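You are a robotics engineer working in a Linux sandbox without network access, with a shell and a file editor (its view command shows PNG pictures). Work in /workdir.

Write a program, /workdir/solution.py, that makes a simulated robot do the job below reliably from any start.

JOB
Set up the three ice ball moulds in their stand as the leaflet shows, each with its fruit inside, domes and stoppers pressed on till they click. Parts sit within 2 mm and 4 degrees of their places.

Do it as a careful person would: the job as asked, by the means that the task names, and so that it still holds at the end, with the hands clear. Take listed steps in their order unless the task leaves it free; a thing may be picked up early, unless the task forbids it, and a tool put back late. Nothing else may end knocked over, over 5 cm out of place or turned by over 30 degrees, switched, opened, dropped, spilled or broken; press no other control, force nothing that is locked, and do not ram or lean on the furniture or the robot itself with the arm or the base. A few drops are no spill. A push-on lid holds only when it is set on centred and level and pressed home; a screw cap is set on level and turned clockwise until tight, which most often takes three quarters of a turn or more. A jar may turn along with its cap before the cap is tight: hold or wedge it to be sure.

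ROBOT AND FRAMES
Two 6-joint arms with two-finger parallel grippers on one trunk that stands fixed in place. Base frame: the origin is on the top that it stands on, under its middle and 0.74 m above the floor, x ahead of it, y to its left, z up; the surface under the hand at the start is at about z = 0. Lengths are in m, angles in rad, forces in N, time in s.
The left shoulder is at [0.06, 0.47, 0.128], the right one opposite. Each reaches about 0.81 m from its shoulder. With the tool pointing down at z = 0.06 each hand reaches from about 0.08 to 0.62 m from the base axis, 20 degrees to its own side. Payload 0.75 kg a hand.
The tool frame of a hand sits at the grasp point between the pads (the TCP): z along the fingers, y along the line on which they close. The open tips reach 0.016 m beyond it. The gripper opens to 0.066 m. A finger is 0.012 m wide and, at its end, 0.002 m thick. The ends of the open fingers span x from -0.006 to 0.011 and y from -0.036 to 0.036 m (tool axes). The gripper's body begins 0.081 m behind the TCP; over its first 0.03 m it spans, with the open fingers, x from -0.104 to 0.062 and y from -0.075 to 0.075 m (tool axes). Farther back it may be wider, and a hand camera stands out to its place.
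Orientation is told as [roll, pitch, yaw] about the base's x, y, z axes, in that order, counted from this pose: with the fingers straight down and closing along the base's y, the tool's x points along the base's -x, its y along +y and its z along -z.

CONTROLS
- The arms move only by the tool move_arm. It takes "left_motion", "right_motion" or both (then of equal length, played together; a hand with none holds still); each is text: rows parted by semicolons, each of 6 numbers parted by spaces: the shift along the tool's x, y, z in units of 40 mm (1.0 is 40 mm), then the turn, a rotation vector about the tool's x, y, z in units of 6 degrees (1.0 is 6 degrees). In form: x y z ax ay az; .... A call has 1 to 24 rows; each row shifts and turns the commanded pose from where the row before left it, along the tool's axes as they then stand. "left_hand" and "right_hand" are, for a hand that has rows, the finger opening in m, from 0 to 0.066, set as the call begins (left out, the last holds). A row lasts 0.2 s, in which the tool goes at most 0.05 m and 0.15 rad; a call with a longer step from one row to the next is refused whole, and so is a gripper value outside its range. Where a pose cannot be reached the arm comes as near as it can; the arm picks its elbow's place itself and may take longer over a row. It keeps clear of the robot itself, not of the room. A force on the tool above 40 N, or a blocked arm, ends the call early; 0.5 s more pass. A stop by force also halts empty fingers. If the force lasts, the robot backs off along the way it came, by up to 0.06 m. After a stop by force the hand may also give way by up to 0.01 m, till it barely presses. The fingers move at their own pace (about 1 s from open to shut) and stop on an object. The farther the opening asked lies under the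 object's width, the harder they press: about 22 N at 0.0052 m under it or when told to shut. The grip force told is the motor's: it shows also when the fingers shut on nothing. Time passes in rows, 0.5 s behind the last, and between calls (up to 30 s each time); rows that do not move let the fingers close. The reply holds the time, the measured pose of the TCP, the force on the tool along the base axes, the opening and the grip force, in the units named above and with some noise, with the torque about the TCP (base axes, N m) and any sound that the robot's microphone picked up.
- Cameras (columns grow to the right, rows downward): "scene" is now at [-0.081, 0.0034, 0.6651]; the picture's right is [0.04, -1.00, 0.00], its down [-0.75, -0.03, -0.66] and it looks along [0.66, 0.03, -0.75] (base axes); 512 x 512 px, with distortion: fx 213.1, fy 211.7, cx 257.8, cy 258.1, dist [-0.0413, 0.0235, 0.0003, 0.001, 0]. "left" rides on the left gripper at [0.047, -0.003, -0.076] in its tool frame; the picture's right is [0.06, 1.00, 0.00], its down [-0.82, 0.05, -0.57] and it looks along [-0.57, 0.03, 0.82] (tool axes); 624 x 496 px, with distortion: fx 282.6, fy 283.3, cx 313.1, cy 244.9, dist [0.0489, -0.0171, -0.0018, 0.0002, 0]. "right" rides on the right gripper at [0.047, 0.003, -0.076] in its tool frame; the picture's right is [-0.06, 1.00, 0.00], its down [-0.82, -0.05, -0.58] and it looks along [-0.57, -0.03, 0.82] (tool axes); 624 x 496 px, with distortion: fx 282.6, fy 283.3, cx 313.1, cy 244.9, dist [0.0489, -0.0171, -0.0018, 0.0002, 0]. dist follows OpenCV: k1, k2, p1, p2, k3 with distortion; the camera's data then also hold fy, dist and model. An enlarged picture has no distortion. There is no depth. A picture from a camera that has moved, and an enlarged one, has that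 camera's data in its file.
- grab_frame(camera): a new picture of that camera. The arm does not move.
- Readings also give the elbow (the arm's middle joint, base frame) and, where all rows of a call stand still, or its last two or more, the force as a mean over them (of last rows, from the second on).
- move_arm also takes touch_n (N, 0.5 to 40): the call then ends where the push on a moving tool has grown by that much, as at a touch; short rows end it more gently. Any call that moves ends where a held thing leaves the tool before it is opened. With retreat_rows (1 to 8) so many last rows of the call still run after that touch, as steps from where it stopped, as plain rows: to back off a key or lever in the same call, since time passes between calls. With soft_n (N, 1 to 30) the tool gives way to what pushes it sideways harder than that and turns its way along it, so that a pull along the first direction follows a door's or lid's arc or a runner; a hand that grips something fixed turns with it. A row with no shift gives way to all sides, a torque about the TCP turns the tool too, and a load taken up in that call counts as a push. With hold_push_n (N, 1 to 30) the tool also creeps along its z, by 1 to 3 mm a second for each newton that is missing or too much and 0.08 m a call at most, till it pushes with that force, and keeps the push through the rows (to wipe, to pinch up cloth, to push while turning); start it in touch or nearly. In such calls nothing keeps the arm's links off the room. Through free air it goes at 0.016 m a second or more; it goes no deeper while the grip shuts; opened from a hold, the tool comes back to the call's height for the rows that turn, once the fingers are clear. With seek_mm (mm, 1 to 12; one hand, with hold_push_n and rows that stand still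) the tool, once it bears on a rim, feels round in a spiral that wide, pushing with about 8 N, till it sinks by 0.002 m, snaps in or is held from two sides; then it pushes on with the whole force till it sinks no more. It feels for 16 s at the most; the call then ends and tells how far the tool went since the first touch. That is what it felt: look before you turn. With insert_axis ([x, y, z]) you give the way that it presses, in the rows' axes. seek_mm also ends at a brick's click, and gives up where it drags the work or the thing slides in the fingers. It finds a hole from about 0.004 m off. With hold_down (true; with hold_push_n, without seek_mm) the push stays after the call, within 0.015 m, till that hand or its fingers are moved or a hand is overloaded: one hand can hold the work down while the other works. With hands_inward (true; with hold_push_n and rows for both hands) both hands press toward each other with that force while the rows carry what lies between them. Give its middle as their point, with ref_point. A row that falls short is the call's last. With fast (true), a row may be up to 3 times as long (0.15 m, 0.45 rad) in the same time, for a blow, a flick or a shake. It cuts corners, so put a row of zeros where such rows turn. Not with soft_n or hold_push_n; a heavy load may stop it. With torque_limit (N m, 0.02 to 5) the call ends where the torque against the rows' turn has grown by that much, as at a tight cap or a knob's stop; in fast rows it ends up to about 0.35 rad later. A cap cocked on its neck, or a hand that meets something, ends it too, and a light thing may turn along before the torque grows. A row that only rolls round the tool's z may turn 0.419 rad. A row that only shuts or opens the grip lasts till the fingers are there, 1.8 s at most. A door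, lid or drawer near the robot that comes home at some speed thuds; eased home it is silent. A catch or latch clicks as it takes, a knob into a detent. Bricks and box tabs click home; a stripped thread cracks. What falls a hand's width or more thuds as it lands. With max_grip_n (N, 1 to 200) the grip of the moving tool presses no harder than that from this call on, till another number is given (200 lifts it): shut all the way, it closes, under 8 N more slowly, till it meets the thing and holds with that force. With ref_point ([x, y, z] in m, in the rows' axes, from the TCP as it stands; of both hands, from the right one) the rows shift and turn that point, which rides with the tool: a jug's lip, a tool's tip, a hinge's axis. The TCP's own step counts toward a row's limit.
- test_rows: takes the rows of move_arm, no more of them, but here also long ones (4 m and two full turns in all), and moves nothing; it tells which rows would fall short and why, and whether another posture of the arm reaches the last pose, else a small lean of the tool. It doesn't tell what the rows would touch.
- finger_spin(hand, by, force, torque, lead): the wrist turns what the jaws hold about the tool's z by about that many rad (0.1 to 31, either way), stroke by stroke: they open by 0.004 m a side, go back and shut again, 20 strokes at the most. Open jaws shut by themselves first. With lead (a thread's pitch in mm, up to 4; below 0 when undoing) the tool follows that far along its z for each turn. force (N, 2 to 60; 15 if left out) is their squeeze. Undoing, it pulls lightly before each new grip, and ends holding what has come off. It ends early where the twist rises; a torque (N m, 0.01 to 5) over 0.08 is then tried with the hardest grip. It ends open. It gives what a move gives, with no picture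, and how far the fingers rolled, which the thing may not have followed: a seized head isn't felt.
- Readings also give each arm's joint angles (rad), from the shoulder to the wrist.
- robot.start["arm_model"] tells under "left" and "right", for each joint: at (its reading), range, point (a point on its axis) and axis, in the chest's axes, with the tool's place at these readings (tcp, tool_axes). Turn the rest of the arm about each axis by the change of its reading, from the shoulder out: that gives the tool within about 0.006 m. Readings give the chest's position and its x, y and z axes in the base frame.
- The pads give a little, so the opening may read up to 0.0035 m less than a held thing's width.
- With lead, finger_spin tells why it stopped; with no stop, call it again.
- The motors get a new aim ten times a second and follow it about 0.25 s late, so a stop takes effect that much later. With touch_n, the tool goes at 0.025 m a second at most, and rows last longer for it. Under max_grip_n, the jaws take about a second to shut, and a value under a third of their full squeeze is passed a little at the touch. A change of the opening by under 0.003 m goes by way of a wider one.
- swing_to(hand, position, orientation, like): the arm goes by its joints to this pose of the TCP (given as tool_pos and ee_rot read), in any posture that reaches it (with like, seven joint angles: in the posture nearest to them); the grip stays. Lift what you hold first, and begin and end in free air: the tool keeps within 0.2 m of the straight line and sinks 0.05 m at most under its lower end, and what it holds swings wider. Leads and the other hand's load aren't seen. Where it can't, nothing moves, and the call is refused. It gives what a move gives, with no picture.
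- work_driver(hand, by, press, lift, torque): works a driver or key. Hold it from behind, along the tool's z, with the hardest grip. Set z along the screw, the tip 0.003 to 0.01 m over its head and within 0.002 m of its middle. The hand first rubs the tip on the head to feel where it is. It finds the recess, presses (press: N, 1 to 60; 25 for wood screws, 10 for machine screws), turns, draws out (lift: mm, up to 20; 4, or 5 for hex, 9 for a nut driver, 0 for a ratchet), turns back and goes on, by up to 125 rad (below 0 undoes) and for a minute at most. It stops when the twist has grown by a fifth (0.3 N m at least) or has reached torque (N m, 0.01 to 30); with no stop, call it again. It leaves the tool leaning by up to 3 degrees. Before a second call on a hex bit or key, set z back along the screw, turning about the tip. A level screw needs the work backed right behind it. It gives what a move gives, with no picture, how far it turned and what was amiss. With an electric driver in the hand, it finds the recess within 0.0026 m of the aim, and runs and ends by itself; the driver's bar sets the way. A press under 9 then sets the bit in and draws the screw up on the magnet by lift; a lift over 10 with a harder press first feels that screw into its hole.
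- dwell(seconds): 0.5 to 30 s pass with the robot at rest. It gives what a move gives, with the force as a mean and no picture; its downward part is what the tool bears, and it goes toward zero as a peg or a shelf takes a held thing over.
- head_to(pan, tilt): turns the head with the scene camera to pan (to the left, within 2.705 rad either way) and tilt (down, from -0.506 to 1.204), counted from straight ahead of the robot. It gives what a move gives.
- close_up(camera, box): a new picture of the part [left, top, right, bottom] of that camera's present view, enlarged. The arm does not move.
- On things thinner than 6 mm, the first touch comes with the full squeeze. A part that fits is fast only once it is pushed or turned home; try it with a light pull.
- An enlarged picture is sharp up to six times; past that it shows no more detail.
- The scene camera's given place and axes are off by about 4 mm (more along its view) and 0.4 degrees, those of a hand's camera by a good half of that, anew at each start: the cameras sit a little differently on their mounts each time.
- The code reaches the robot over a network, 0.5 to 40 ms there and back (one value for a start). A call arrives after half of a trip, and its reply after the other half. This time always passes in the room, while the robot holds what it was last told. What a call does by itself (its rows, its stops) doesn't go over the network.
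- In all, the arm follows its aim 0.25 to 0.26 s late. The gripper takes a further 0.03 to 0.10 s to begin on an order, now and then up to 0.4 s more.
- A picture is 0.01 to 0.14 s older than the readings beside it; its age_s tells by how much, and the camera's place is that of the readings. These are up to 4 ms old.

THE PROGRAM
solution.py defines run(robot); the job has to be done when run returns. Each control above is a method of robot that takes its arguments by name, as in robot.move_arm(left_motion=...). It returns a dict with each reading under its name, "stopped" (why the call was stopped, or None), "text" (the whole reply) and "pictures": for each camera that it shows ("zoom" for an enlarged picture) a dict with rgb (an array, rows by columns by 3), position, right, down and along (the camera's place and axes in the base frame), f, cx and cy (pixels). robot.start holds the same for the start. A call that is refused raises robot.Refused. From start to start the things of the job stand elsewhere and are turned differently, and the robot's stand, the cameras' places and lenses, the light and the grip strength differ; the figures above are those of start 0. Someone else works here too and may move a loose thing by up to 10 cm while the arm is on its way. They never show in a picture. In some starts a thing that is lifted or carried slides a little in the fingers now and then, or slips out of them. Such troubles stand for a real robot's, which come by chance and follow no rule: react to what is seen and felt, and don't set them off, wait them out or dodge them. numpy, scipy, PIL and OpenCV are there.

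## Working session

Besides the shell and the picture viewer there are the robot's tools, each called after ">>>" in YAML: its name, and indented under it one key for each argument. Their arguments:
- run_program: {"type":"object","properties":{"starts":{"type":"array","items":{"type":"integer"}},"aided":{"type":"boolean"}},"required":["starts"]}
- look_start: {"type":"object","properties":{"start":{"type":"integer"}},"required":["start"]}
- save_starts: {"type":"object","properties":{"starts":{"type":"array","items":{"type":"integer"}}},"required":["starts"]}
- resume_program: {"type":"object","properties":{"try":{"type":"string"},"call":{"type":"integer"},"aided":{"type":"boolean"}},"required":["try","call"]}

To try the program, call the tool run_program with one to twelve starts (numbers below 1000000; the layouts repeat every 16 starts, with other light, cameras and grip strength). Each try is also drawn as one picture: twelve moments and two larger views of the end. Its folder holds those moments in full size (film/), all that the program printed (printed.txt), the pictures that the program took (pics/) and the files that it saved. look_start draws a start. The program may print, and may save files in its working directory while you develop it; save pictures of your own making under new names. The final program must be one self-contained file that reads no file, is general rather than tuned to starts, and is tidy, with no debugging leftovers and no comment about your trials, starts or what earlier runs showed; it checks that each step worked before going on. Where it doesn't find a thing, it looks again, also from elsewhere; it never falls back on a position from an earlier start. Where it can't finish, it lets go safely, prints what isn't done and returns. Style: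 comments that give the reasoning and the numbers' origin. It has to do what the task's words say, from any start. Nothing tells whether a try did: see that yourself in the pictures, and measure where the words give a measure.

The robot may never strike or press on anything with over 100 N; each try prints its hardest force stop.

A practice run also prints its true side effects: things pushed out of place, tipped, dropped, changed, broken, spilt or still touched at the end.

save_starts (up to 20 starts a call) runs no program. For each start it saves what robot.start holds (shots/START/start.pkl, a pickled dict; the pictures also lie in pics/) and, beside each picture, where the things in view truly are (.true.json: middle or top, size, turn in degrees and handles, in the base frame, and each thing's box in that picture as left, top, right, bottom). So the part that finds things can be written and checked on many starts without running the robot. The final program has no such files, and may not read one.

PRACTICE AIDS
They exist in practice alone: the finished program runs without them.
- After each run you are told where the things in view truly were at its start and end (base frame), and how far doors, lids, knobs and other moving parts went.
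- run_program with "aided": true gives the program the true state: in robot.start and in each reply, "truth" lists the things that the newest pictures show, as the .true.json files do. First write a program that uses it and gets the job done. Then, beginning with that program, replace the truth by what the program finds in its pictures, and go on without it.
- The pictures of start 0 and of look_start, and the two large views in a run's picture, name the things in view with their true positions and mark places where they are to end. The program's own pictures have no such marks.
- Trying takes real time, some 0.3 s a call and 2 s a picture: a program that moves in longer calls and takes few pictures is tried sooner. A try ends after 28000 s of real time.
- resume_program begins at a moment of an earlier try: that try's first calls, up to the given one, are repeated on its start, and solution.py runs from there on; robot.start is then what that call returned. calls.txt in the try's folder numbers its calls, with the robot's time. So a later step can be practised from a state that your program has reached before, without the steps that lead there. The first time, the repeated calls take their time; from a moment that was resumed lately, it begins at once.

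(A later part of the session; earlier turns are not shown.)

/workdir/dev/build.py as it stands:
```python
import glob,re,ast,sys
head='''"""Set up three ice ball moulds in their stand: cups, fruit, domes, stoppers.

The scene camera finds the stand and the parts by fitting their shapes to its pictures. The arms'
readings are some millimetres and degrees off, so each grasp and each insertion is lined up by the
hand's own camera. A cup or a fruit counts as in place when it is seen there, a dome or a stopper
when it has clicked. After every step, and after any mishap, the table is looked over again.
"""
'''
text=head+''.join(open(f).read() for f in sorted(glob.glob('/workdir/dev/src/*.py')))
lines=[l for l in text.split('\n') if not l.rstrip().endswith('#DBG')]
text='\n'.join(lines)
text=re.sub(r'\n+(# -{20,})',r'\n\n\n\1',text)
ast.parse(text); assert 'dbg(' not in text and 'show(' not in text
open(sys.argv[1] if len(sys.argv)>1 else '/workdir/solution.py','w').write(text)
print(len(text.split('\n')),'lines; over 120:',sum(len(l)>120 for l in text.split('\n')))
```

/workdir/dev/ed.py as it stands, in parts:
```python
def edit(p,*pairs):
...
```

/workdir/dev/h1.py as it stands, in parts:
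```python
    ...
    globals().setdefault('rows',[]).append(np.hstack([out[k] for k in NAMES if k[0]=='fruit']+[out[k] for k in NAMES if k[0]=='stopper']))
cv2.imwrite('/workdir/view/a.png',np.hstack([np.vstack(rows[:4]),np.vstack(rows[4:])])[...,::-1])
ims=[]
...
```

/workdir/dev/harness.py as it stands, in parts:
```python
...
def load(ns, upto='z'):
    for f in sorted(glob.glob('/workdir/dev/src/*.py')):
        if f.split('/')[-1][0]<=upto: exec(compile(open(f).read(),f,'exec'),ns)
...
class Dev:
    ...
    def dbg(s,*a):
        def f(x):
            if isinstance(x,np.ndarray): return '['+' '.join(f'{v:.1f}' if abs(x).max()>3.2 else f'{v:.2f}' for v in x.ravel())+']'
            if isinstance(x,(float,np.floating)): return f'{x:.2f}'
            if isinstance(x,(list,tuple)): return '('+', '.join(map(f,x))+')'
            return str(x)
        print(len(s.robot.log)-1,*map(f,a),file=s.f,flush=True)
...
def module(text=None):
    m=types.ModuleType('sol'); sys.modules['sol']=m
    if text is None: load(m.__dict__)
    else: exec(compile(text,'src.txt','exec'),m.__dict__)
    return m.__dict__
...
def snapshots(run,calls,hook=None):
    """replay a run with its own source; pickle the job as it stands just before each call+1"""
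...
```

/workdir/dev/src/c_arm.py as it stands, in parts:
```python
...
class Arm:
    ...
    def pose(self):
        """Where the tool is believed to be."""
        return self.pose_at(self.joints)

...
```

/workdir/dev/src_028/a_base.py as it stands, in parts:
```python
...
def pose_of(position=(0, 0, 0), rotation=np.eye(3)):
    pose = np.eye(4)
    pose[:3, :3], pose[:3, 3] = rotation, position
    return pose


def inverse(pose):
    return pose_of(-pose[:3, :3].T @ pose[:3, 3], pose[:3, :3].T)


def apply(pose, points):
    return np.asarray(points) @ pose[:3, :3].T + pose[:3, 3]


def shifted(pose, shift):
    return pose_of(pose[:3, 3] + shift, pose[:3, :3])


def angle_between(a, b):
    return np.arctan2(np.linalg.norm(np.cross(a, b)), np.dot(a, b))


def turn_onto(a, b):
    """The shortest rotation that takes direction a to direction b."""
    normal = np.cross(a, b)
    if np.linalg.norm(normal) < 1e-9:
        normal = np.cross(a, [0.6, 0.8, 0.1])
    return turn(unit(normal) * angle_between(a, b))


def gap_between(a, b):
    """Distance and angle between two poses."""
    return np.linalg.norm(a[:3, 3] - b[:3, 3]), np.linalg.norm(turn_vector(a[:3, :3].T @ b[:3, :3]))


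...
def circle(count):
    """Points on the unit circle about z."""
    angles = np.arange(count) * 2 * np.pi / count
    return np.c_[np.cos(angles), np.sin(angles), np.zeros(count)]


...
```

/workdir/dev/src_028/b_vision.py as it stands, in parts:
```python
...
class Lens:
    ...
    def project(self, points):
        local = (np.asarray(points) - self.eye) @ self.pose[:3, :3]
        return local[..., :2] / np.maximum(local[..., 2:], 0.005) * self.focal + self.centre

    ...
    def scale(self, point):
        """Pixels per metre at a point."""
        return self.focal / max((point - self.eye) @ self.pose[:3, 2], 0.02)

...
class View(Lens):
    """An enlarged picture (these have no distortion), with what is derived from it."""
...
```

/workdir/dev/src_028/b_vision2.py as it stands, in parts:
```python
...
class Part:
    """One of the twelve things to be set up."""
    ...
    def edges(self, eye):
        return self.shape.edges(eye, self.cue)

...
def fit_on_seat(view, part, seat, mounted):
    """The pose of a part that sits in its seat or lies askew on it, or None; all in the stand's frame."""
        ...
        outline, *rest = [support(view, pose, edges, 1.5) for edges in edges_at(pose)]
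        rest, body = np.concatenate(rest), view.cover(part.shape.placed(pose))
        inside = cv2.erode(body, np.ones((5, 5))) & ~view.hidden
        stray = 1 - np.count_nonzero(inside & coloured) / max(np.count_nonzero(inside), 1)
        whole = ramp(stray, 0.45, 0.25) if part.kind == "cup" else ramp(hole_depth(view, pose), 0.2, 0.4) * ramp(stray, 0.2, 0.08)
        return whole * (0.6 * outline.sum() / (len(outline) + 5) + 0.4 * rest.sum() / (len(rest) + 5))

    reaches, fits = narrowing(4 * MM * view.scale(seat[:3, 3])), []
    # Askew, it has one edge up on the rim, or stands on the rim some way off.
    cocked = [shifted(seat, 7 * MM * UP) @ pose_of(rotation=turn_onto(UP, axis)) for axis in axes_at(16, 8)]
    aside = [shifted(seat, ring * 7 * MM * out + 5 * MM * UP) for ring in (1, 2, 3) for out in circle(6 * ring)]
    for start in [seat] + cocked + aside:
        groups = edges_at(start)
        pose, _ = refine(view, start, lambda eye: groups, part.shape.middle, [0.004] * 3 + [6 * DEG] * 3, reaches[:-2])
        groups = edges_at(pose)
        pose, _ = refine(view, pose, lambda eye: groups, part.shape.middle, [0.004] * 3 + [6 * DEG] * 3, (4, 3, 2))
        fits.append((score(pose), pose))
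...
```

```bash
cd /workdir/dev/src; cat g_job.py
```

```text
# ---------------------------------------------------------------- the job

ATTEMPTS = 9                              # for each part, set-downs on the way included
AWKWARD = 4                               # the cost of a plan that tilts the hand far or sets the part down


class Job:
    def __init__(self, robot):
        self.robot, self.bench = robot, Bench(robot)
        self.hands = [Hand(robot, side) for side in ("left", "right")]
        # The last two come from a picture that shows too little for a fit.
        self.setbacks = (Trouble, robot.Refused, ValueError, cv2.error)

    # -- getting about

    def make_room(self, hand):
        for other in self.hands:
            if other is not hand:
                self.park(other)

    def first_allowed(self, options):
        """The cheapest (cost, pose, hand) that the controller accepts, or None."""
        for cost, pose, hand in sorted(options, key=lambda option: option[0]):
            if cost < MOST_COST and not hand.was_refused(pose):
                self.make_room(hand)
                if hand.allows([backed(pose, HOVER), pose]):
                    return cost, pose, hand
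                dbg('  refused', hand.side, cost, hand.joints_for(pose))  #DBG
        return None

    def go(self, hand, goal, opening=None):
        self.make_room(hand)
        self.move(hand, goal, opening)

    def move(self, hand, goal, opening=None):
        if not hand.exact:
            clear = hand.pose_at(hand.at_height(hand.joints, hand.pose[2, 3] + 0.03))
            with contextlib.suppress(Trouble):
                hand.follow([clear])
            hand.swing(clear)
        hand.follow(way_to(self.bench, hand, goal, opening or 0), stride=0.025 if hand.held else 0.045, opening=opening)

    def park(self, hand):
        if gap_between(hand.pose, hand.rest)[0] > 0.05:
            self.move(hand, hand.rest)

    def calibrate(self, hand):
        """Learn the arm's reading errors from pictures of the stand, taken in several postures."""
        bench, sights = self.bench, []
        hand.align_camera()
        side = np.sign(hand.shoulder[1])
        x = max(0, 0.21 - bench.stand[0, 3])      # the gripper's body has to pass the mast
        for y, height, roll in ((0.07, 0.13, 0), (0.0, 0.11, 1.4), (0.06, 0.09, -1.4), (0.0, 0.12, -2.6),
                                (0.03, 0.1, 0.7), (0.05, 0.11, -0.7), (0.03, 0.12, 2.4), (0.0, 0.14, -2.0)):
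            joints = hand.joints_for(pose_of(apply(bench.stand, [x, side * y, height]), TOOL_DOWN))
            pose = hand.pose_at(np.r_[joints[:5], roll])
            try:
                self.go(hand, pose)
                hand.settle(pose, -UP)
            except Trouble as trouble:  #DBG
                dbg('cal skip', trouble)  #DBG
                continue  #DBG
            except Trouble:
                continue
            seen, quality = fit_stand_widely(hand.look(), bench.stand, bench.mounted())
            dbg('cal', hand.side, quality, (seen - bench.stand)[:3, 3] / MM, turn_vector(seen[:3, :3] @ bench.stand[:3, :3].T) / DEG)  #DBG
            if quality > 0.4:
                sights.append((hand.joints, bench.stand @ inverse(seen) @ hand.pose))
                if hand.learn(sights) < 3 and len(sights) >= 4:
                    dbg('  learnt', hand.learn(sights), hand.offsets * 1000, hand.shift / MM)  #DBG
                    hand.calibrated = True
                    return
        hand.learn([])
        raise Trouble(f"the {hand.side} camera does not make out the stand")

    # -- finding a part

    def look_at(self, point, distance, unlike=None):
        """Bring a hand's camera over the point, from another side than the pose `unlike`."""
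        relief = self.bench.relief()
        options = [option for hand in self.hands for option in viewpoints(hand, relief, point, distance)]
        choice = self.first_allowed([(cost + 2 * (unlike is not None and pose[:3, 0] @ unlike[:3, 0] > -0.3), pose, hand)
                                     for cost, pose, hand in options])
        if choice:
            self.go(choice[2], choice[1], FULL_OPEN)
            return choice[2]
        return None

    def search(self, part):
        """Whether a part that the survey missed is found: on its seat, enlarged, or by the hands."""
        bench = self.bench
        seat = (bench.stand @ bench.seat(part))[:3, 3] + UP * part.shape.height
        if part.lost_at is not None:
            hand = self.look_at(seat, HOVER)
            if hand and bench.inspect(hand.look(), part):
                return True
        last = bench.stand[:3, 3] if part.lost_at is None else part.lost_at * [1, 1, 0]
        for hand in self.hands:
            self.park(hand)
        tiles = [np.array([x, y, 0]) for x in (0.1, 0.3, 0.5) for y in np.arange(-0.5, 0.6, 0.2)]
        tiles.sort(key=lambda tile: np.linalg.norm(tile - last))
        for tile in [last] + tiles:
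            view = bench.scene_view(rectangle(tile, (0.13, 0.13)))
            if bench.pick_out(view, part, 0.005, tile):
                return True
        pose = None
        for spot in [last, last] + [apply(bench.stand, [0.02, y, 0]) for y in (0.04, -0.04) * 2] + tiles:
            hand = self.look_at(spot, 0.16, pose)
            if hand:
                pose = hand.pose
                if bench.pick_out(hand.look(), part, 0.008, spot):
                    return True
        return False

    def spot(self, hand, part):
        """Find the part anew with the hand's camera."""
        bench, expected = self.bench, part.middle
        if bench.is_on_seat(part):
            found = bench.inspect(hand.look(), part)
        else:
            view = hand.look(NEAR_VIEW)
            found = bench.pick_out(view, part, 0.008, expected, 0.04)
            if found:
                dbg('  spot', (part.middle - expected) / MM, angle_between(part.pose[:3, 2], UP) / DEG)  #DBG
                show(view, [(part.pose, part.edges(apply(inverse(part.pose), view.eye)))])  #DBG
        if not found:
            part.pose, part.lost_at = None, expected
            part.missed_at.append(expected)
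            part.grasps.append(hand.pose)
            raise Trouble(f"the {part.name} is not where it was seen")

    # -- taking it

    def hover_over(self, part):
        """Bring the best placed hand over the part; returns it and its pose for the grasp."""
        looking = None
        for _ in range(6):
            options = []
            for hand in self.hands:
                for cost, pose, _ in pick_options(self.bench, hand, part):
                    if looking:           # changing hand or posture has to be worth it
                        cost += 0.5 * gap_between(pose, hand.pose)[1] if hand is looking else 1.5
                    cost += sum(gap_between(pose, tried)[1] < 25 * DEG for tried in part.grasps)
                    options.append((cost, pose, hand))
            if not looking and cheapest(options) > AWKWARD:
                # Before going to such lengths, make sure from above how it lies.
                looking = self.look_at(part.middle, HOVER + part.shape.height / 2, (part.grasps or [None])[-1])
                if looking:
                    self.spot(looking, part)
                    continue
            choice = self.first_allowed(options)
            if choice is None:
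                raise Trouble(f"no hand gets at the {part.name}")
            cost, pose, hand = choice
            dbg(' plan', hand.side, cost, 'tilt', angle_between(pose[:3, 2], -UP) / DEG, 'lean', angle_between(pose[:3, 2], -squared(part)[:3, 2]) / DEG, hand.joints_for(pose))  #DBG
            shift, angle = gap_between(hand.pose, backed(pose, HOVER))
            if hand is looking and shift < 0.025 and angle < 18 * DEG:
                part.grasps.append(pose)
                return hand, pose
            self.go(hand, backed(pose, HOVER), FULL_OPEN)
            self.spot(hand, part)
            looking = hand
        raise Trouble(f"the {part.name} looks different from each side")

    def pick(self, part):
        """Close a hand on the part; returns that hand."""
        hand, pose = self.hover_over(part)
        point = UP * part.grip.height
        # Line up with the fingertips just short of the part, and check once more where it lies.
        short = TIPS[2] - np.vstack(part.shape.placed(inverse(pose) @ part.pose))[:, 2].min() + 6 * MM
        for _ in range(5):
            hand.settle(backed(pose, short), pose[:3, 2], opening=open_width(part))
            if self.bench.is_on_seat(part):       # there it merges with its mould from so near
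                break
            view, before = hand.look(NEAR_VIEW), squared(part)
            part.pose, _ = refine(view, before, part.edges, point, [0.003, 0.003, 0.001] + [3 * DEG] * 3, narrowing(12))
            show(view, [(part.pose, part.edges(apply(inverse(part.pose), view.eye)))])  #DBG
            outline = part.borne_out(view, part.pose)[0]
            if outline.sum() < 0.4 * len(outline) + 3:
                part.pose, part.lost_at = None, part.middle
                raise Trouble(f"the {part.name} has moved")
            pose = shifted(pose, apply(part.pose, point) - apply(before, point))
            miss = apply(inverse(hand.pose), backed(pose, short)[:3, 3])
            dbg('  near', outline.mean(), (apply(part.pose, point) - apply(before, point)) / MM, 'miss', miss / MM)  #DBG
            if (np.abs(miss[:2]) < [1.7 * MM, 2.6 * MM]).all():        # the pads will centre it between them
                break
        # Whatever happens from here on, the part has to be looked for again.
        lying, part.pose, part.lost_at, part.clicked = squared(part), None, part.middle, False
        stopped = hand.slide(pose, touch_n=12)
        dbg('  down', stopped, apply(inverse(hand.pose), pose[:3, 3]) / MM, hand.force)  #DBG
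        if stopped:
            raise Trouble(f"the fingers met something at the {part.name}")
        hand.grip(0, max_grip_n=8 if part.kind == "fruit" else 200)
        dbg('  width', hand.opening / MM, part.grip.width / MM)  #DBG
        if not -4.5 * MM < hand.opening - part.grip.width < 1.5 * MM:
            hand.grip(open_width(part))
            raise Trouble(f"the fingers did not close on the {part.name}")
        # The pads have centred it between them.
        grasp = inverse(hand.pose) @ lying
        rotation = turn_onto(grasp[:3, 2], grasp[:3, 2] * [1, 0, 1]) @ grasp[:3, :3]
        hand.held, hand.grasp = part, pose_of(apply(grasp, point) * [1, 0, 1] - rotation @ point, rotation)
        return hand

    # -- setting it in

    def let_go(self, hand, opening, way_out):
        hand.held.lost_at, hand.held = hand.pose[:3, 3], None
        hand.grip(opening)
        hand.follow([shifted(hand.pose, distance * way_out) for distance in (0.025, HOVER)], stride=0.02)

    def line_up(self, hand, pose, wary):
        """Hold the part just over its seat, true to the stand as the hand's camera sees it.

        Returns the tool's pose with the part home and the direction in; None if the grasp is in doubt.
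        """
        bench, part = self.bench, hand.held
        entry, stand = ENTRY[part.kind], bench.stand
        for attempt in range(7):
            gap = 4 * MM if attempt else 16 * MM
            hand.settle(shifted(pose, stand[:3, 2] * (entry + gap)), -stand[:3, 2])
            view = hand.look()
            if not hand.see_held(view, blends=part.kind == "stopper") and (wary and not attempt or part.kind != "stopper"):
                return None
            stand, _, quality = fit_stand(view, stand, bench.mounted(), [0.003] * 3 + [0.012] * 3, 0.004)
            show(view, [(stand, stand_edges(apply(inverse(stand), view.eye), bench.mounted()))], same=True)  #DBG
            if quality < 0.35:
                raise Trouble("the stand is not where it was seen")
            seat, now = stand @ bench.seat(part), hand.pose @ hand.grasp
            if part.kind == "fruit":
                foot = apply(now, part.shape.middle) - UP * part.shape.radius
                tilt, home = 0, shifted(now, seat[:3, 3] - foot)
            else:
                foot, tilt = now[:3, 3], angle_between(now[:3, 2], seat[:3, 2])
                home = pose_of(seat[:3, 3], turn_onto(now[:3, 2], seat[:3, 2]) @ now[:3, :3])
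            pose, miss = home @ inverse(hand.grasp), apply(inverse(seat), foot)
            dbg('  line', quality, (apply(stand, SOCKETS[part.colour]) - apply(bench.stand, SOCKETS[part.colour])) / MM, turn_vector(stand[:3, :3] @ bench.stand[:3, :3].T) / DEG, 'miss', (miss - UP * (entry + gap)) / MM, tilt / DEG)  #DBG
            # The chamfers take up 2.3 mm (stopper) to 3.5 mm (dome); the way in adds about one.
            leeway = (0.8 if part.kind == "stopper" else 1.2) + 0.15 * attempt
            if attempt and np.linalg.norm(miss[:2]) < leeway * MM and tilt < 2 * DEG:
                return pose, -stand[:3, 2]
        raise Trouble(f"the {part.name} does not come true over its seat")

    def press(self, hand, pose, way_in):
        """Push the held part in until a cup has arrived or the others click; returns whether so."""
        part, clicks = hand.held, hand.clicks

        def height():
            return (pose - hand.pose)[:3, 3] @ way_in

        def is_home():
            # A cup that is caught on its socket's rim stands 11 mm high or more.
            return hand.clicks > clicks or part.kind == "cup" and height() < 5.5 * MM

        try:
            # The arm is soft: each millimetre that it is held up adds about a newton.
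            for aim in np.arange(ENTRY[part.kind] - 3 * MM, -6.5 * MM, -4 * MM):
                stopped = hand.slide(shifted(pose, -way_in * aim), stride=0.003)
                dbg('   press', aim / MM, stopped, (hand.pose - pose)[:3, 3] / MM, hand.force, is_home())  #DBG
                if stopped or hand.clicks > clicks or height() > aim + 4 * MM or part.kind == "cup" and height() < 1.5 * MM:
                    break
            # Silicone clings to a chamfer, and more force would only rock the part in the pads.
            for force in (10, 16):
                if not is_home():
                    hand.seek(way_in, force)
                    dbg('   seek', force, (hand.pose - pose)[:3, 3] / MM, hand.force, is_home(), self.robot.log[-1][2]['stopped'])  #DBG
        finally:
            part.clicked = hand.clicks > clicks
        return is_home()

    def check_hold(self, hand, jolted):
        """Measure how the part sits in the fingers; a stopper has to be seen against another colour."""
        if hand.held.kind == "stopper":
            pose = clear_backdrop(self.bench, hand)
            if pose is not None:
                self.go(hand, pose)
        if not hand.see_held(hand.look(), jolted=jolted):
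            raise Trouble(f"the {hand.held.name} cannot be made out in the hand")

    def set_in(self, hand, pose, wary):
        """One go at setting the held part in; returns whether it has gone in and been let go."""
        part = hand.held
        self.go(hand, shifted(pose, UP * (ENTRY[part.kind] + 22 * MM)))
        lined_up = self.line_up(hand, pose, wary)
        if lined_up is None:
            return False
        pose, way_in = lined_up
        if part.kind == "fruit":
            # The fingers fit into the cup until the fruit is 12 mm over the bowl's bottom.
            hand.slide(shifted(pose, -way_in * 12 * MM))
            self.let_go(hand, part.grip.width + 4 * MM, -way_in)
            hand.grip(FULL_OPEN)
        elif self.press(hand, pose, way_in):
            self.let_go(hand, open_width(part), -hand.pose[:3, 2])
        else:
            hand.slide(shifted(pose, -way_in * (ENTRY[part.kind] + 16 * MM)))
        return hand.held is None

    def set_down(self, hand):
        """Set the held part down on a free spot, from where the next grasp can take it home."""
        part = hand.held
        choice = self.first_allowed(relay_options(self.bench, self.bench.relief(), hand, self.hands))
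        dbg(' relay', choice and (choice[0], choice[1][:3, 3]))  #DBG
        if choice is None:
            raise Trouble(f"there is nowhere to set the {part.name} down")
        lying = choice[1] @ hand.grasp
        self.go(hand, shifted(choice[1], 0.025 * UP))
        hand.see_held(hand.look())
        pose = lying @ inverse(hand.grasp)
        hand.settle(shifted(pose, 0.01 * UP), -UP)
        hand.slide(shifted(pose, -2 * MM * UP), stride=0.003)
        dbg('  set down', (hand.pose - pose)[:3, 3] / MM, hand.force)  #DBG
        self.let_go(hand, open_width(part), -hand.pose[:3, 2])

    def deliver(self, hand):
        """Take the held part to its seat, if this hand can; returns whether it is in place."""
        bench, part = self.bench, hand.held
        hand.follow([shifted(hand.pose, 0.025 * UP)], stride=0.015)
        for attempt in range(3):
            self.check_hold(hand, jolted=attempt > 0)
            relief = bench.relief()
            options = [option for hold in holds_of(hand) for option in seat_options(bench, relief, hand, part, hold)]
            choice = self.first_allowed([option for option in options if option[0] < RELAY_COST + 1])
            dbg(' seat', cheapest(options), choice and hand.joints_for(choice[1]))  #DBG
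            if choice is None:
                self.set_down(hand)
                return False
            if self.set_in(hand, choice[1], wary=attempt == 0):
                dbg(bench.inspect(hand.look(), part)) if part.clicked else 0  #DBG
                return part.clicked or bench.inspect(hand.look(), part) and bench.is_home(part)
        for under in list(bench.placed):
            if (part.kind, under.kind, under.colour) == ("dome", "cup", part.colour):
                bench.doubt(under)
        raise Trouble(f"the {part.name} does not go in")

    def mount(self, part):
        """One attempt to get the part home, from wherever it is; returns whether it is there."""
        bench = self.bench
        if part.pose is None:
            if not (self.search(part) or part.clicked):
                raise Trouble(f"the {part.name} is nowhere to be seen")
        elif bench.is_on_seat(part):
            hand = self.look_at(part.middle, HOVER + part.shape.height / 2)
            if hand:
                self.spot(hand, part)
        if part.clicked and (part.pose is None or bench.is_on_seat(part)):
            return True
        return part.kind in ("cup", "fruit") and bench.is_home(part) or self.deliver(self.pick(part))

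    # -- the whole

    def clear_away(self):
        """Put down what is held, and park both hands."""
        for hand in self.hands:
            if hand.held:
                try:
                    self.set_down(hand)
                except self.setbacks:
                    if hand.held:         # lower it onto whatever lies beneath
                        relief, points = self.bench.relief(), apply(hand.pose, hand.outline(hand.opening))
                        drop = min(point[2] - relief.height_at(point) for point in points)
                        hand.slide(shifted(hand.pose, -UP * max(0, drop - 2 * MM)))
                        self.let_go(hand, open_width(hand.held), UP)
        for hand in self.hands:
            self.park(hand)

    def prepare(self):
        """Clear the view, look the table over, and calibrate the arms the first time."""
        self.clear_away()
        self.bench.survey()
        for hand in self.hands:
            if not hand.calibrated:
                self.calibrate(hand)

    def do(self):
        """Work through the parts in the leaflet's order: cups, fruit, domes, stoppers."""
        bench, attempts = self.bench, collections.Counter()
        for hand in self.hands:
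            hand.swing(hand.rest)
        while attempts[None] < ATTEMPTS:
            part = None
            try:
                self.prepare()
                part = next((part for part in bench.loose if bench.is_due(part) and attempts[part] < ATTEMPTS), None)
                if part is None:
                    return
                dbg('==', part.name)  #DBG
                if self.mount(part):
                    bench.placed.append(part)
                    continue
            except self.setbacks as trouble:
                print(f"Looking again: {trouble}.")
                dbg('!!', trouble if isinstance(trouble, Trouble) else 'EXC ' + __import__('traceback').format_exc().replace('\n', '|')[-600:])  #DBG
            attempts[part] += 1


def run(robot):
    job = Job(robot)
    try:
        job.do()
    finally:
        try:
            job.clear_away()
        except job.setbacks as trouble:
            print(f"The hands are not parked: {trouble}.")
        missing = [part.name for part in job.bench.loose]
        print("Not in place: " + ", ".join(missing) + "." if missing else "All three moulds are set up.")
```

```bash
cd /workdir/dev; cat ed.py; cat harness.py; cat live.py; cat sm.py; cat l.py; cat held_ds.py
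```

```text
def edit(p,*pairs):
    p='/workdir/dev/src/'+p; s=open(p).read()
    for a,b in pairs:
        if isinstance(a,tuple):
            i=s.index(a[0]); j=s.index(a[1],i) if a[1] else len(s); s=s[:i]+b+s[j:]
        else:
            assert a in s,a; s=s.replace(a,b)
    open(p,'w').write(s)
import pickle, numpy as np, cv2, glob, sys
def load(ns, upto='z'):
    for f in sorted(glob.glob('/workdir/dev/src/*.py')):
        if f.split('/')[-1][0]<=upto: exec(compile(open(f).read(),f,'exec'),ns)
class Logged:
    def __init__(s,robot):
        s._r=robot; s.start=robot.start; s.Refused=robot.Refused; s.tag=None; s.log=[]; s._add('start',{},robot.start)
    def _add(s,name,k,r):
        r=dict(r); r['pictures']={c:{**p,'rgb':cv2.imencode('.png',np.asarray(p['rgb']))[1]} for c,p in r.get('pictures',{}).items()}
        s.log.append((name,k,r,s.tag))
    def __getattr__(s,name):
        def f(**k):
            r=getattr(s._r,name)(**k); s._add(name,k,r); return r
        return f
    def save(s):
        for i in range(0,len(s.log),100): pickle.dump(s.log[i:i+100],open(f'log{i//100:02d}.pkl','wb'))
def readlog(run):
    L=[l for f in sorted(glob.glob((f'/workdir/runs/{run}' if '/' not in run else run)+'/log*.pkl')) for l in pickle.load(open(f,'rb'))]
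    for l in L:
        for p in l[2]['pictures'].values(): p['png']=p.pop('rgb')
    return L
def picture(l,key=None):
    p=l[2]['pictures']; p=dict(p[key] if key else list(p.values())[0]); p['rgb']=cv2.imdecode(p['png'],1); return p
import os,traceback,time
class Dev:
    """debug hooks shared by live runs and replays"""
    def __init__(s,ns,out='.'):
        s.ns=ns; s.n=0; s.out=out; s.im=None; s.robot=None; s.f=open(out+'/dbg.txt','w'); os.makedirs(out+'/dbg',exist_ok=True); ns['dbg']=s.dbg; ns['show']=s.show
    def dbg(s,*a):
        def f(x):
            if isinstance(x,np.ndarray): return '['+' '.join(f'{v:.1f}' if abs(x).max()>3.2 else f'{v:.2f}' for v in x.ravel())+']'
            if isinstance(x,(float,np.floating)): return f'{x:.2f}'
            if isinstance(x,(list,tuple)): return '('+', '.join(map(f,x))+')'
            return str(x)
        print(len(s.robot.log)-1,*map(f,a),file=s.f,flush=True)
    def show(s,view,items,same=False):
        if not same: s.im=cv2.resize(np.clip(view.rgb,0,255).astype(np.uint8)[...,::-1],None,fx=1.5,fy=1.5)
        for pose,groups in items:
            for e in groups:
                for p in view.project(s.ns['apply'](pose,e.points)):
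                    if (p>0).all() and (p<view.size-1).all() and not view.hidden[int(p[1]),int(p[0])]:
                        cv2.circle(s.im,tuple(int(v) for v in np.round(((p+.5)*1.5-.5)*8)),9,(0,255,0) if same else (0,255,255),-1,cv2.LINE_AA,3)
        cv2.imwrite(f'{s.out}/dbg/{len(s.robot.log)-1:03d}.jpg',s.im)
FUZZ='''
_rng=np.random.default_rng(SEED); _todo={}; _play=Arm.play
def _fuzzy(self,poses,opening=None,**o):
    p=getattr(self,'held',None)
    if p is None or o or opening is not None: return _play(self,poses,opening,**o)
    if p.name not in _todo: _todo[p.name]=int(_rng.integers(4,62)) if _rng.random()<SHARE else 10**6
    n=_todo[p.name]; _todo[p.name]-=len(poses)
    if not 0<=n<len(poses): return _play(self,poses)
    if n: _play(self,poses[:n])
    dbg('FUZZ',p.name,self.pose[:3,3]/MM)
    _play(self,(poses[n:]+[poses[-1]]*3)[:3],self.opening+0.007); _play(self,[self.command],0.0)
    self.command,self.exact,self.lead,self.ways=self.reading,False,np.zeros(6),None
    return 'the held thing left the tool'
Arm.play=_fuzzy
'''
def live(robot,fuzz=None,share=1.0):
    ns={}; load(ns); d=Dev(ns); d.robot=r=Logged(robot); extra=''
    if fuzz is not None:
        extra=FUZZ.replace('SEED',str(fuzz+int(abs(robot.start['left_tool_pos'][0])*1e4))).replace('SHARE',str(share)); exec(extra,ns)
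    open('src.txt','w').write(source()+extra)
    try: ns['run'](r)
    except Exception: traceback.print_exc(limit=-3,file=sys.stdout)
    finally: r.save()
class Replay:
    class Refused(Exception): pass
    def __init__(s,L):
        s.L=L; s.log=[]; s.start=s._next('start')
    def _next(s,name):
        l=s.L[len(s.log)]; assert l[0]==name,(len(s.log),l[0],name); s.log.append(l); r=dict(l[2]); r['pictures']={c:picture(l,c) for c in l[2]['pictures']}; return r
    def __getattr__(s,name): return lambda **k:s._next(name)

import types
def source(): return ''.join(open(f).read() for f in sorted(glob.glob('/workdir/dev/src/*.py')))
def module(text=None):
    m=types.ModuleType('sol'); sys.modules['sol']=m
    if text is None: load(m.__dict__)
    else: exec(compile(text,'src.txt','exec'),m.__dict__)
    return m.__dict__
class Enough(BaseException): pass
def snapshots(run,calls,hook=None):
    """replay a run with its own source; pickle the job as it stands just before each call+1"""
    ns=module(open(f'/workdir/runs/{run}/src.txt').read()); ns['dbg']=ns['show']=lambda *a,**k:None
    r=Replay(readlog(run)); job=ns['Job'](r); nxt=r._next; os.makedirs('/workdir/dev/snap',exist_ok=True)
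    def step(name):
        n=len(r.log)-1
        if n in calls:
            f=sys._getframe(); loc={}
            while f:
                if f.f_code.co_filename=='src.txt': loc.setdefault(f.f_code.co_name,{k:v for k,v in f.f_locals.items() if isinstance(v,(np.ndarray,float,int,ns['Part'],ns['Hand']))})
                f=f.f_back
            p=pickle.Pickler(open(f'/workdir/dev/snap/{run}_{n}.pkl','wb')); p.persistent_id=lambda o:'robot' if o is r else None; p.dump((job,loc))
            if n==max(calls): raise Enough
        return nxt(name)
    r._next=step
    if hook: hook(ns,job,r)
    try: job.do()
    except Enough: pass
def restore(run,call,robot,out='.'):
    ns=module(); d=Dev(ns,out); d.robot=robot
    u=pickle.Unpickler(open(f'/workdir/dev/snap/{run}_{call}.pkl','rb')); u.persistent_load=lambda i:robot
    job,loc=u.load(); return ns,job,loc
def resume(robot,run,call,fn):
    r=Logged(robot); ns,job,loc=restore(run,call,r)
    try: fn(ns,job,loc,r)
    except Exception: traceback.print_exc(limit=-3,file=sys.stdout)
    finally: r.save()
if __name__=='__main__': snapshots(sys.argv[1],[int(a) for a in sys.argv[2:]])
import sys; sys.path.insert(0,'/workdir/dev')
import harness
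def run(robot): harness.live(robot)
# short summary of runs: troubles, seeks, relays, final truth
import sys,re,glob
for run in sys.argv[1:]:
  for d in sorted(glob.glob(f'/workdir/runs/{run}'+('' if 'start' in run else '*'))):
    print('#####',d.split('/')[-1]); cur=None; line=''
    for l in open(d+'/dbg.txt'):
        w=l.split()
        if w[1]=='==': print(line); line=f'{w[0]} {" ".join(w[2:])}:'; n=0
        elif w[1]=='plan': pl=f'{w[2][0]}{float(w[3]):.1f}/{float(w[7]):.0f}'; line+='' if line.endswith(pl) else ' '+pl
        elif w[1]=='near': line+=' n'
        elif w[1]=='line': line+=' l'
        elif w[1]=='press': line+='p'
        elif w[1]=='seek': line+=' SEEK'+('+' if 'True' in l else '-')
        elif w[1]=='relay': line+=' RELAY'
        elif w[1]=='doubt': line+=' DOUBT '+' '.join(w[2:])
        elif w[1]=='FUZZ': line+=' FUZZ'+l[l.index('['):].strip()
        elif w[1]=='refused': line+=' r'
        elif w[1]=='!!': line+=f' !!{w[0]} '+' '.join(w[2:]).replace('slipped out of the fingers','slip')
    print(line)
from data import *
L=harness.readlog(sys.argv[1])
for i in map(int,sys.argv[2:]):
    n,k,r,_=L[i]; side='left' if any('left' in str(x) for x in list(k)+list(k.values())) else 'right'
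    print('--',i,n,{a:(b if 'motion' not in a else f"{b.count(';')+1} rows") for a,b in k.items()})
    print(' | '.join(x for x in r['text'].split('\n') if not x.startswith(('chest','head','left' if side=='right' else 'right')) and 'elbow' not in x and 'allow' not in x))
# collect the pictures of held parts, with the believed grasp, by replaying runs
import harness,sys,pickle,os,numpy as np
for run in sys.argv[1:]:
    out=[]
    def hook(ns,job,r):
        orig=ns['Hand'].see_held
        def see(self,view,*a,**k):
            p=self.held; rec=dict(run=run,call=len(r.log)-1,png=r.log[-1][2]['pictures']['zoom'],pose=self.pose,mount=self.mount,opening=self.opening,grasp=self.grasp.copy(),kind=p.kind,colour=p.colour,grip=tuple(p.grip),blends=k.get('blends',False),stand=job.bench.stand)
            out.append(rec); res=orig(self,view,*a,**k); rec['after']=self.grasp.copy(); return res
        ns['Hand'].see_held=see
    try: harness.snapshots(run,[10**6],hook)
    except (IndexError,AssertionError) as e: print('end',e)
    os.makedirs('held',exist_ok=True); pickle.dump(out,open(f'held/{run}.pkl','wb')); print(run,len(out))
```

```bash
cd /workdir/dev; cat > /tmp/e1.py <<'EOF'
from ed import edit
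edit('g_job.py',("            if found:\n                dbg('  spot'","            if found:  #DBG\n                dbg('  spot'"))
EOF
PYTHONPATH=. python3 /tmp/e1.py; python3 build.py /tmp/built.py; awk 'length>120{print FILENAME": "FNR": "length}' /tmp/built.py | wc -l; nproc; free -g; cat x3.py; cat x5.py; ls snap
```

```text
2140 lines; over 120: 19
19
2
               total        used        free      shared  buff/cache   available
Mem:               3           0           3           0           0           3
Swap:              0           0           0
import harness, numpy as np, sys, time
class R:
    class Refused(Exception): pass
    log=[0]
ns,job,loc=harness.restore(sys.argv[1],int(sys.argv[2]),R,'/tmp/rp'); globals().update(ns); ns['dbg']=print
part=loc['hover_over']['part']; bench=job.bench
print(part.name, part.middle.round(3), part.pose[:3,2].round(2))
relief=bench.relief(without=part)
for hand in job.hands:
    for lean in np.arange(-90,91,10)*DEG:
        s=cheapest(seat_options(bench,relief,hand,part,holding(part,lean)))
        p=cheapest(spun(hand,squared(part),holding(part,lean),relief,open_width(part)))
        if abs(lean)>30*DEG: print(hand.side,round(lean/DEG),round(s,1),round(p,1))
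t=time.time(); pick_options(bench,hand,part); print(time.time()-t)
import harness, numpy as np, sys, time
class R:
    class Refused(Exception): pass
    log=[0]
ns,job,loc=harness.restore(sys.argv[1],int(sys.argv[2]),R,'/tmp/rp'); globals().update(ns); ns['dbg']=print
hand=[h for h in job.hands if h.held][0]; bench=job.bench
t=time.time(); o=relay_options(bench,bench.relief(),hand,job.hands); print(time.time()-t,len(o))
for c,p,h in sorted(o,key=lambda o:o[0])[:8]:
    q=p@hand.grasp; print(round(c,1),q[:3,3].round(3),q[:3,2].round(2),round(angle_between(p[:3,2],-UP)/DEG),hand.joints_for(p).round(2))
018_start0_113.pkl
018_start0_126.pkl
018_start0_141.pkl
018_start0_298.pkl
018_start0_414.pkl
018_start0_443.pkl
018_start0_475.pkl
018_start2_218.pkl
018_start2_268.pkl
018_start2_332.pkl
018_start2_356.pkl
024_start6_8.pkl
024_start7_304.pkl
024_start7_335.pkl
024_start7_344.pkl
024_start8_341.pkl
025_start8_361.pkl
025_start8_422.pkl
030_start13_323.pkl
030_start13_333.pkl
```

```bash
cd /workdir/dev; cat > seat_ds.py <<'EOF'
# collect the inputs of fit_on_seat by replaying runs
import harness,sys,pickle,os,numpy as np
for run in sys.argv[1:]:
    out=[]
    def hook(ns,job,r):
        orig=ns['fit_on_seat']
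        def f(view,part,seat,mounted,*a,**k):
            res=orig(view,part,seat,mounted,*a,**k)
            n=len(r.log)-1
            names={id(ns['CUP']):'CUP',id(ns['DOME']):'DOME',id(ns['STOPPER']):'STOPPER'}
            out.append(dict(run=run,call=n,cam=r.log[-1][1].get('camera'),png=r.log[-1][2]['pictures']['zoom'],pose=view.pose.copy(),hidden=np.packbits(view.hidden),kind=part.kind,colour=part.colour,seat=seat,mounted=[(names[id(b.solid)],b.colour,b.pose) for b in mounted],res=res))
            return res
        ns['fit_on_seat']=f
    try: harness.snapshots(run,[10**6],hook)
    except (IndexError,AssertionError) as e: print('end',e)
    os.makedirs('seat',exist_ok=True); pickle.dump(out,open(f'seat/{run}.pkl','wb')); print(run,len(out))
EOF
ls /workdir/runs | tail -30; (timeout 570 python3 seat_ds.py 031_start13 > /tmp/a.txt 2>&1 &) ; timeout 570 python3 seat_ds.py 031_start16; sleep 3; cat /tmp/a.txt
```

```text
020_start0
021_start0
022_start2
023_start0
024_start2
024_start6
024_start7
024_start8
025_start6
025_start7
025_start8
026_start1
026_start3
026_start4
026_start5
026_start8
026_start9
027_start1
028_start1
028_start10
028_start11
028_start12
029_start0
030_start1
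030_start10
030_start13
030_start14
030_start15
031_start13
031_start16
Looking again: the blue cup slipped out of the fingers.
Looking again: the pink cup slipped out of the fingers.
Looking again: the pink cup slipped out of the fingers.
Looking again: the teal cup slipped out of the fingers.
Looking again: the cherry slipped out of the fingers.
Looking again: the melon ball slipped out of the fingers.
Looking again: the melon ball is not where it was seen.
Looking again: the melon ball is not where it was seen.
Looking again: the grape slipped out of the fingers.
Looking again: the blue dome slipped out of the fingers.
Looking again: the pink dome slipped out of the fingers.
Looking again: the teal dome slipped out of the fingers.
Looking again: the right arm was stopped on its way: it is not where it was sent.
Looking again: the right arm was stopped on its way: it is not where it was sent.
Looking again: the teal dome is nowhere to be seen.
Looking again: the teal dome is not where it was seen.
Looking again: the teal dome is not where it was seen.
Looking again: the teal dome is not where it was seen.
Looking again: the teal dome is not where it was seen.
Looking again: the teal dome is not where it was seen.
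Looking again: the blue stopper slipped out of the fingers.
Looking again: the pink stopper slipped out of the fingers.
031_start16 81
```

```bash
cd /workdir/dev; sleep 20; cat /tmp/a.txt | tail -3; ls -la seat; cat > seat_lib.py <<'EOF'
import harness,pickle,cv2,numpy as np,sys,glob
ns=harness.module(); ns['dbg']=ns['show']=lambda *a,**k:None
globals().update({k:v for k,v in ns.items() if not k.startswith('__')})
def recs(*runs):
    return [r for run in runs for f in sorted(glob.glob(f'/workdir/dev/seat/{run}*.pkl')) for r in pickle.load(open(f,'rb'))]
def setup(r):
    p=dict(r['png']); p['rgb']=cv2.imdecode(p['png'],1)
    v=View(p,r['pose']); v.hidden=np.unpackbits(r['hidden'])[:v.hidden.size].reshape(v.hidden.shape)
    return v,Part(r['kind'],r['colour']),r['seat'],[Body(ns[s],c,q) for s,c,q in r['mounted']]
def draw(v,part,poses,seat,half=0.055,size=400):
    c=v.project(seat[:3,3]+UP*part.shape.height/2); h=half*v.scale(seat[:3,3]); k=size/(2*h)
    M=np.array([[k,0,size/2-k*c[0]],[0,k,size/2-k*c[1]]])
    im=cv2.warpAffine(np.clip(v.rgb,0,255).astype(np.uint8)[...,::-1].copy(),M,(size,size),flags=cv2.INTER_CUBIC)
    for pose,col in zip(poses,[(0,255,255),(0,0,255)]):
        if pose is None: continue
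        for e in part.edges(apply(inverse(pose),v.eye)):
            for p in v.project(apply(pose,e.points)):
                cv2.circle(im,tuple(int(x) for x in np.round((M[:,:2]@p+M[:,2])*8)),8,col,-1,cv2.LINE_AA,3)
    return im
def sheet(ims,cols,name):
    while len(ims)%cols: ims.append(np.zeros_like(ims[0]))
    cv2.imwrite('/workdir/view/'+name,np.vstack([np.hstack(ims[i:i+cols]) for i in range(0,len(ims),cols)]))
def label(im,t): cv2.putText(im,t,(3,14),0,0.45,(0,0,0),3); cv2.putText(im,t,(3,14),0,0.45,(255,255,255),1); return im
EOF
cat > t.py <<'EOF'
from seat_lib import *
for r in recs('031'):
    if r['kind']=='dome' and r['cam']!='scene': print(r['run'],r['call'],r['cam'],r['colour'],r['res'] is not None and ((r['res']-r['seat'])[:3,3]/MM).round(1), r['res'] is not None and round(angle_between(r['res'][:3,2],UP)/DEG))
ims=[]
for r in recs('031'):
    if r['kind']=='dome' and r['cam']!='scene' and (r['res'] is None or gap_between(r['res'],r['seat'])[0]>0.004):
        v,part,seat,m=setup(r); ims.append(label(draw(v,part,[],seat,size=330),f"{r['run'][4:]} {r['call']}"))
print(len(ims)); sheet(ims[:12],4,'s1.png')
EOF
python3 t.py
```

```text
Looking again: the pink stopper slipped out of the fingers.
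Looking again: the teal stopper slipped out of the fingers.
031_start13 63
total 43408
drwxr-xr-x 2 agent agent     4096 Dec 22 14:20 .
drwxr-xr-x 9 agent agent     4096 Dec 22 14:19 ..
-rw-r--r-- 1 agent agent 21419179 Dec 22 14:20 031_start13.pkl
-rw-r--r-- 1 agent agent 23017173 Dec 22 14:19 031_start16.pkl
031_start13 372 left blue [ 1.1  0.9 16.3] 22
031_start13 375 left blue False False
031_start13 382 left blue False False
031_start13 426 left blue [ 1.   0.7 15.8] 22
031_start13 429 left blue False False
031_start13 436 left blue False False
031_start13 474 left blue False False
031_start13 483 left blue [ 1.1  1.  17. ] 22
031_start13 486 left blue [ 2.6  0.2 14.1] 26
031_start13 498 left blue False False
031_start13 621 left blue False False
031_start13 707 left blue False False
031_start13 715 left blue False False
031_start13 811 left pink [-0.4  0.2  3.8] 7
031_start13 814 left pink [0.1 0.1 3.6] 6
031_start13 832 left pink [1.7 0.3 0.6] 1
031_start13 868 right teal [ 2.4 -0.2  1.1] 14
031_start13 871 right teal [ 2.  -3.7  4.2] 18
031_start13 889 right teal [-0.6  1.1 -1. ] 0
031_start13 1003 right teal False False
031_start16 376 left blue [0.9 0.2 1. ] 1
031_start16 412 left pink [0.3 0.4 1. ] 0
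031_start16 415 left pink [0.2 0.4 1.2] 1
031_start16 434 left pink [ 0.  -0.1 -0.5] 1
031_start16 469 right teal False False
031_start16 578 right teal False False
031_start16 685 right teal False False
031_start16 808 right teal False False
031_start16 895 right teal [-3.3 -1.5  5.9] 25
031_start16 899 left teal False False
031_start16 907 right teal [-2.6 -0.9  6.1] 22
031_start16 910 right teal False False
031_start16 918 right teal [-3.3 -1.8  5.8] 25
031_start16 923 left teal False False
031_start16 932 right teal [-3.5 -2.4  6.6] 26
031_start16 937 left teal False False
27
```

View /workdir/view/s1.png

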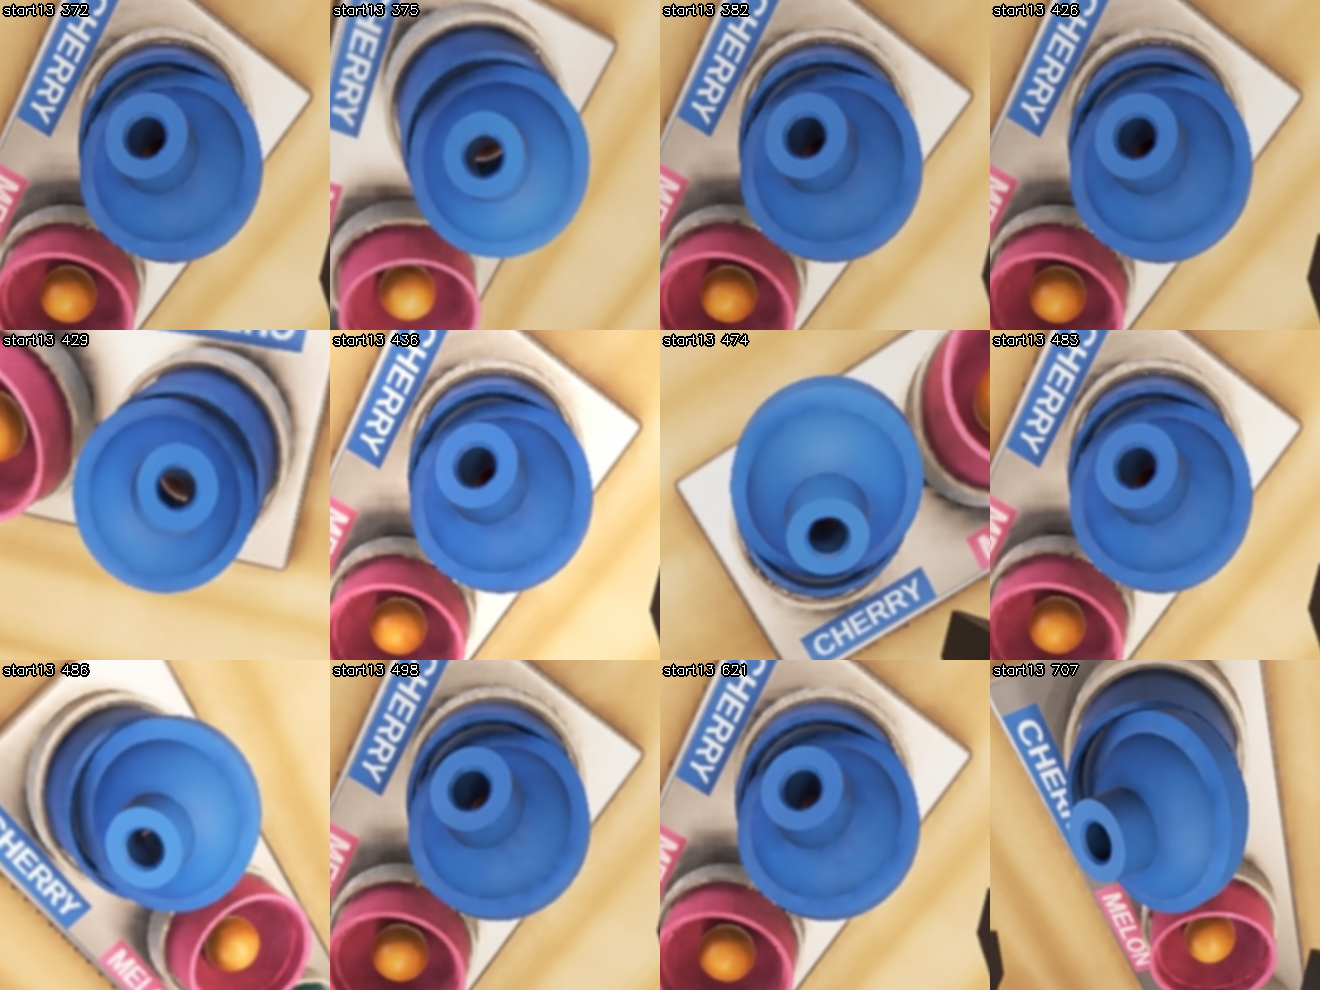

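```bash
cd /workdir/dev; cat > /tmp/e1.py <<'EOF'
from ed import edit
edit('b_vision2.py',(("    # Askew, it has one edge up on the rim","    aside = "),
'''    # Askew, it has one edge up on the rim or down in the cup, or stands on the rim some way off.
    middle = part.shape.middle
    cocked = [shifted(seat, rise * MM * UP) @ pose_of(middle, turn_onto(UP, axis)) @ pose_of(-middle)
              for axes, rise in ((axes_at(13, 8), 4), (axes_at(26, 14), 3), (axes_at(26, 14), 9)) for axis in axes]
'''))
EOF
PYTHONPATH=. python3 /tmp/e1.py
cat > t.py <<'EOF'
from seat_lib import *
import time
ims=[]
ns['dbg']=lambda *a:log.append(a)
for r in recs('031'):
    if r['kind']=='dome' and r['cam']!='scene' and (r['res'] is None or gap_between(r['res'],r['seat'])[0]>0.004) and r['call'] not in (382,426,436,483,498,621):
        v,part,seat,m=setup(r); log=[]; t=time.time(); p=fit_on_seat(v,part,seat,m); t=time.time()-t
        print(r['run'],r['call'],f'{t:.1f}s',np.round(log[-1][1:],2),p is not None and (((apply(p,part.shape.middle)-apply(seat,part.shape.middle))/MM).round(1),(p[:3,2]).round(2),round(angle_between(p[:3,2],UP)/DEG)))
        ims.append(label(draw(v,part,[p],seat,size=330),f"{r['run'][4:]} {r['call']}"))
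print(len(ims)); sheet(ims[:12],4,'s1.png'); sheet(ims[12:],4,'s2.png')
EOF
python3 t.py; grep -i "blue dome\|teal dome" ../runs/031_start1[36]/*.txt | grep -v "dbg.txt\|Looking" | cut -c1-400 | head
```

```text
031_start13 372 4.7s [0.   0.73] (array([-1.4,  1.2,  3.3]), array([-0.42,  0.3 ,  0.85]), 31)
031_start13 375 4.5s [0.   0.05] False
031_start13 429 5.2s [0. 0.] False
031_start13 474 5.2s [0.   0.02] False
031_start13 486 4.4s [0.  0.7] (array([-0.6,  0.5,  1.8]), array([-0.4 ,  0.34,  0.85]), 32)
031_start13 707 4.7s [0.   0.16] False
031_start13 715 4.5s [0.   0.01] False
031_start13 871 4.4s [0.   0.84] (array([-2. ,  1.4,  3.4]), array([-0.19,  0.25,  0.95]), 18)
031_start13 1003 4.4s [0.   0.57] (array([ 0.8, -0.3,  0.7]), array([ 0.13, -0.16,  0.98]), 12)
031_start16 469 4.4s [0.   0.34] False
031_start16 578 4.1s [0.   0.33] False
031_start16 685 4.0s [0.   0.43] (array([ 1.1, -0.4,  3.4]), array([ 0.2 , -0.09,  0.98]), 13)
031_start16 808 4.2s [0.   0.44] (array([ 0.4, -1.4,  5.4]), array([ 0.16, -0.17,  0.97]), 13)
031_start16 895 4.1s [0.   0.45] (array([ 0.4, -1.3,  4.6]), array([ 0.15, -0.16,  0.98]), 13)
031_start16 899 4.2s [0.   0.68] (array([2.4, 2.1, 2.8]), array([0.47, 0.29, 0.83]), 34)
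031_start16 907 3.9s [0.   0.42] (array([ 0.6, -1.1,  4.8]), array([ 0.17, -0.13,  0.98]), 13)
031_start16 910 3.7s [0.  0.7] (array([2.5, 1.8, 3.2]), array([0.47, 0.32, 0.82]), 35)
031_start16 918 4.1s [0.   0.43] (array([ 0.3, -0.9,  4.9]), array([ 0.16, -0.12,  0.98]), 12)
031_start16 923 4.2s [0.   0.19] False
031_start16 932 4.4s [0.   0.35] False
031_start16 937 4.6s [0.   0.26] False
21
../runs/031_start13/printed.txt:Not in place: blue dome, blue stopper.
../runs/031_start16/printed.txt:Not in place: teal dome, teal stopper.
```

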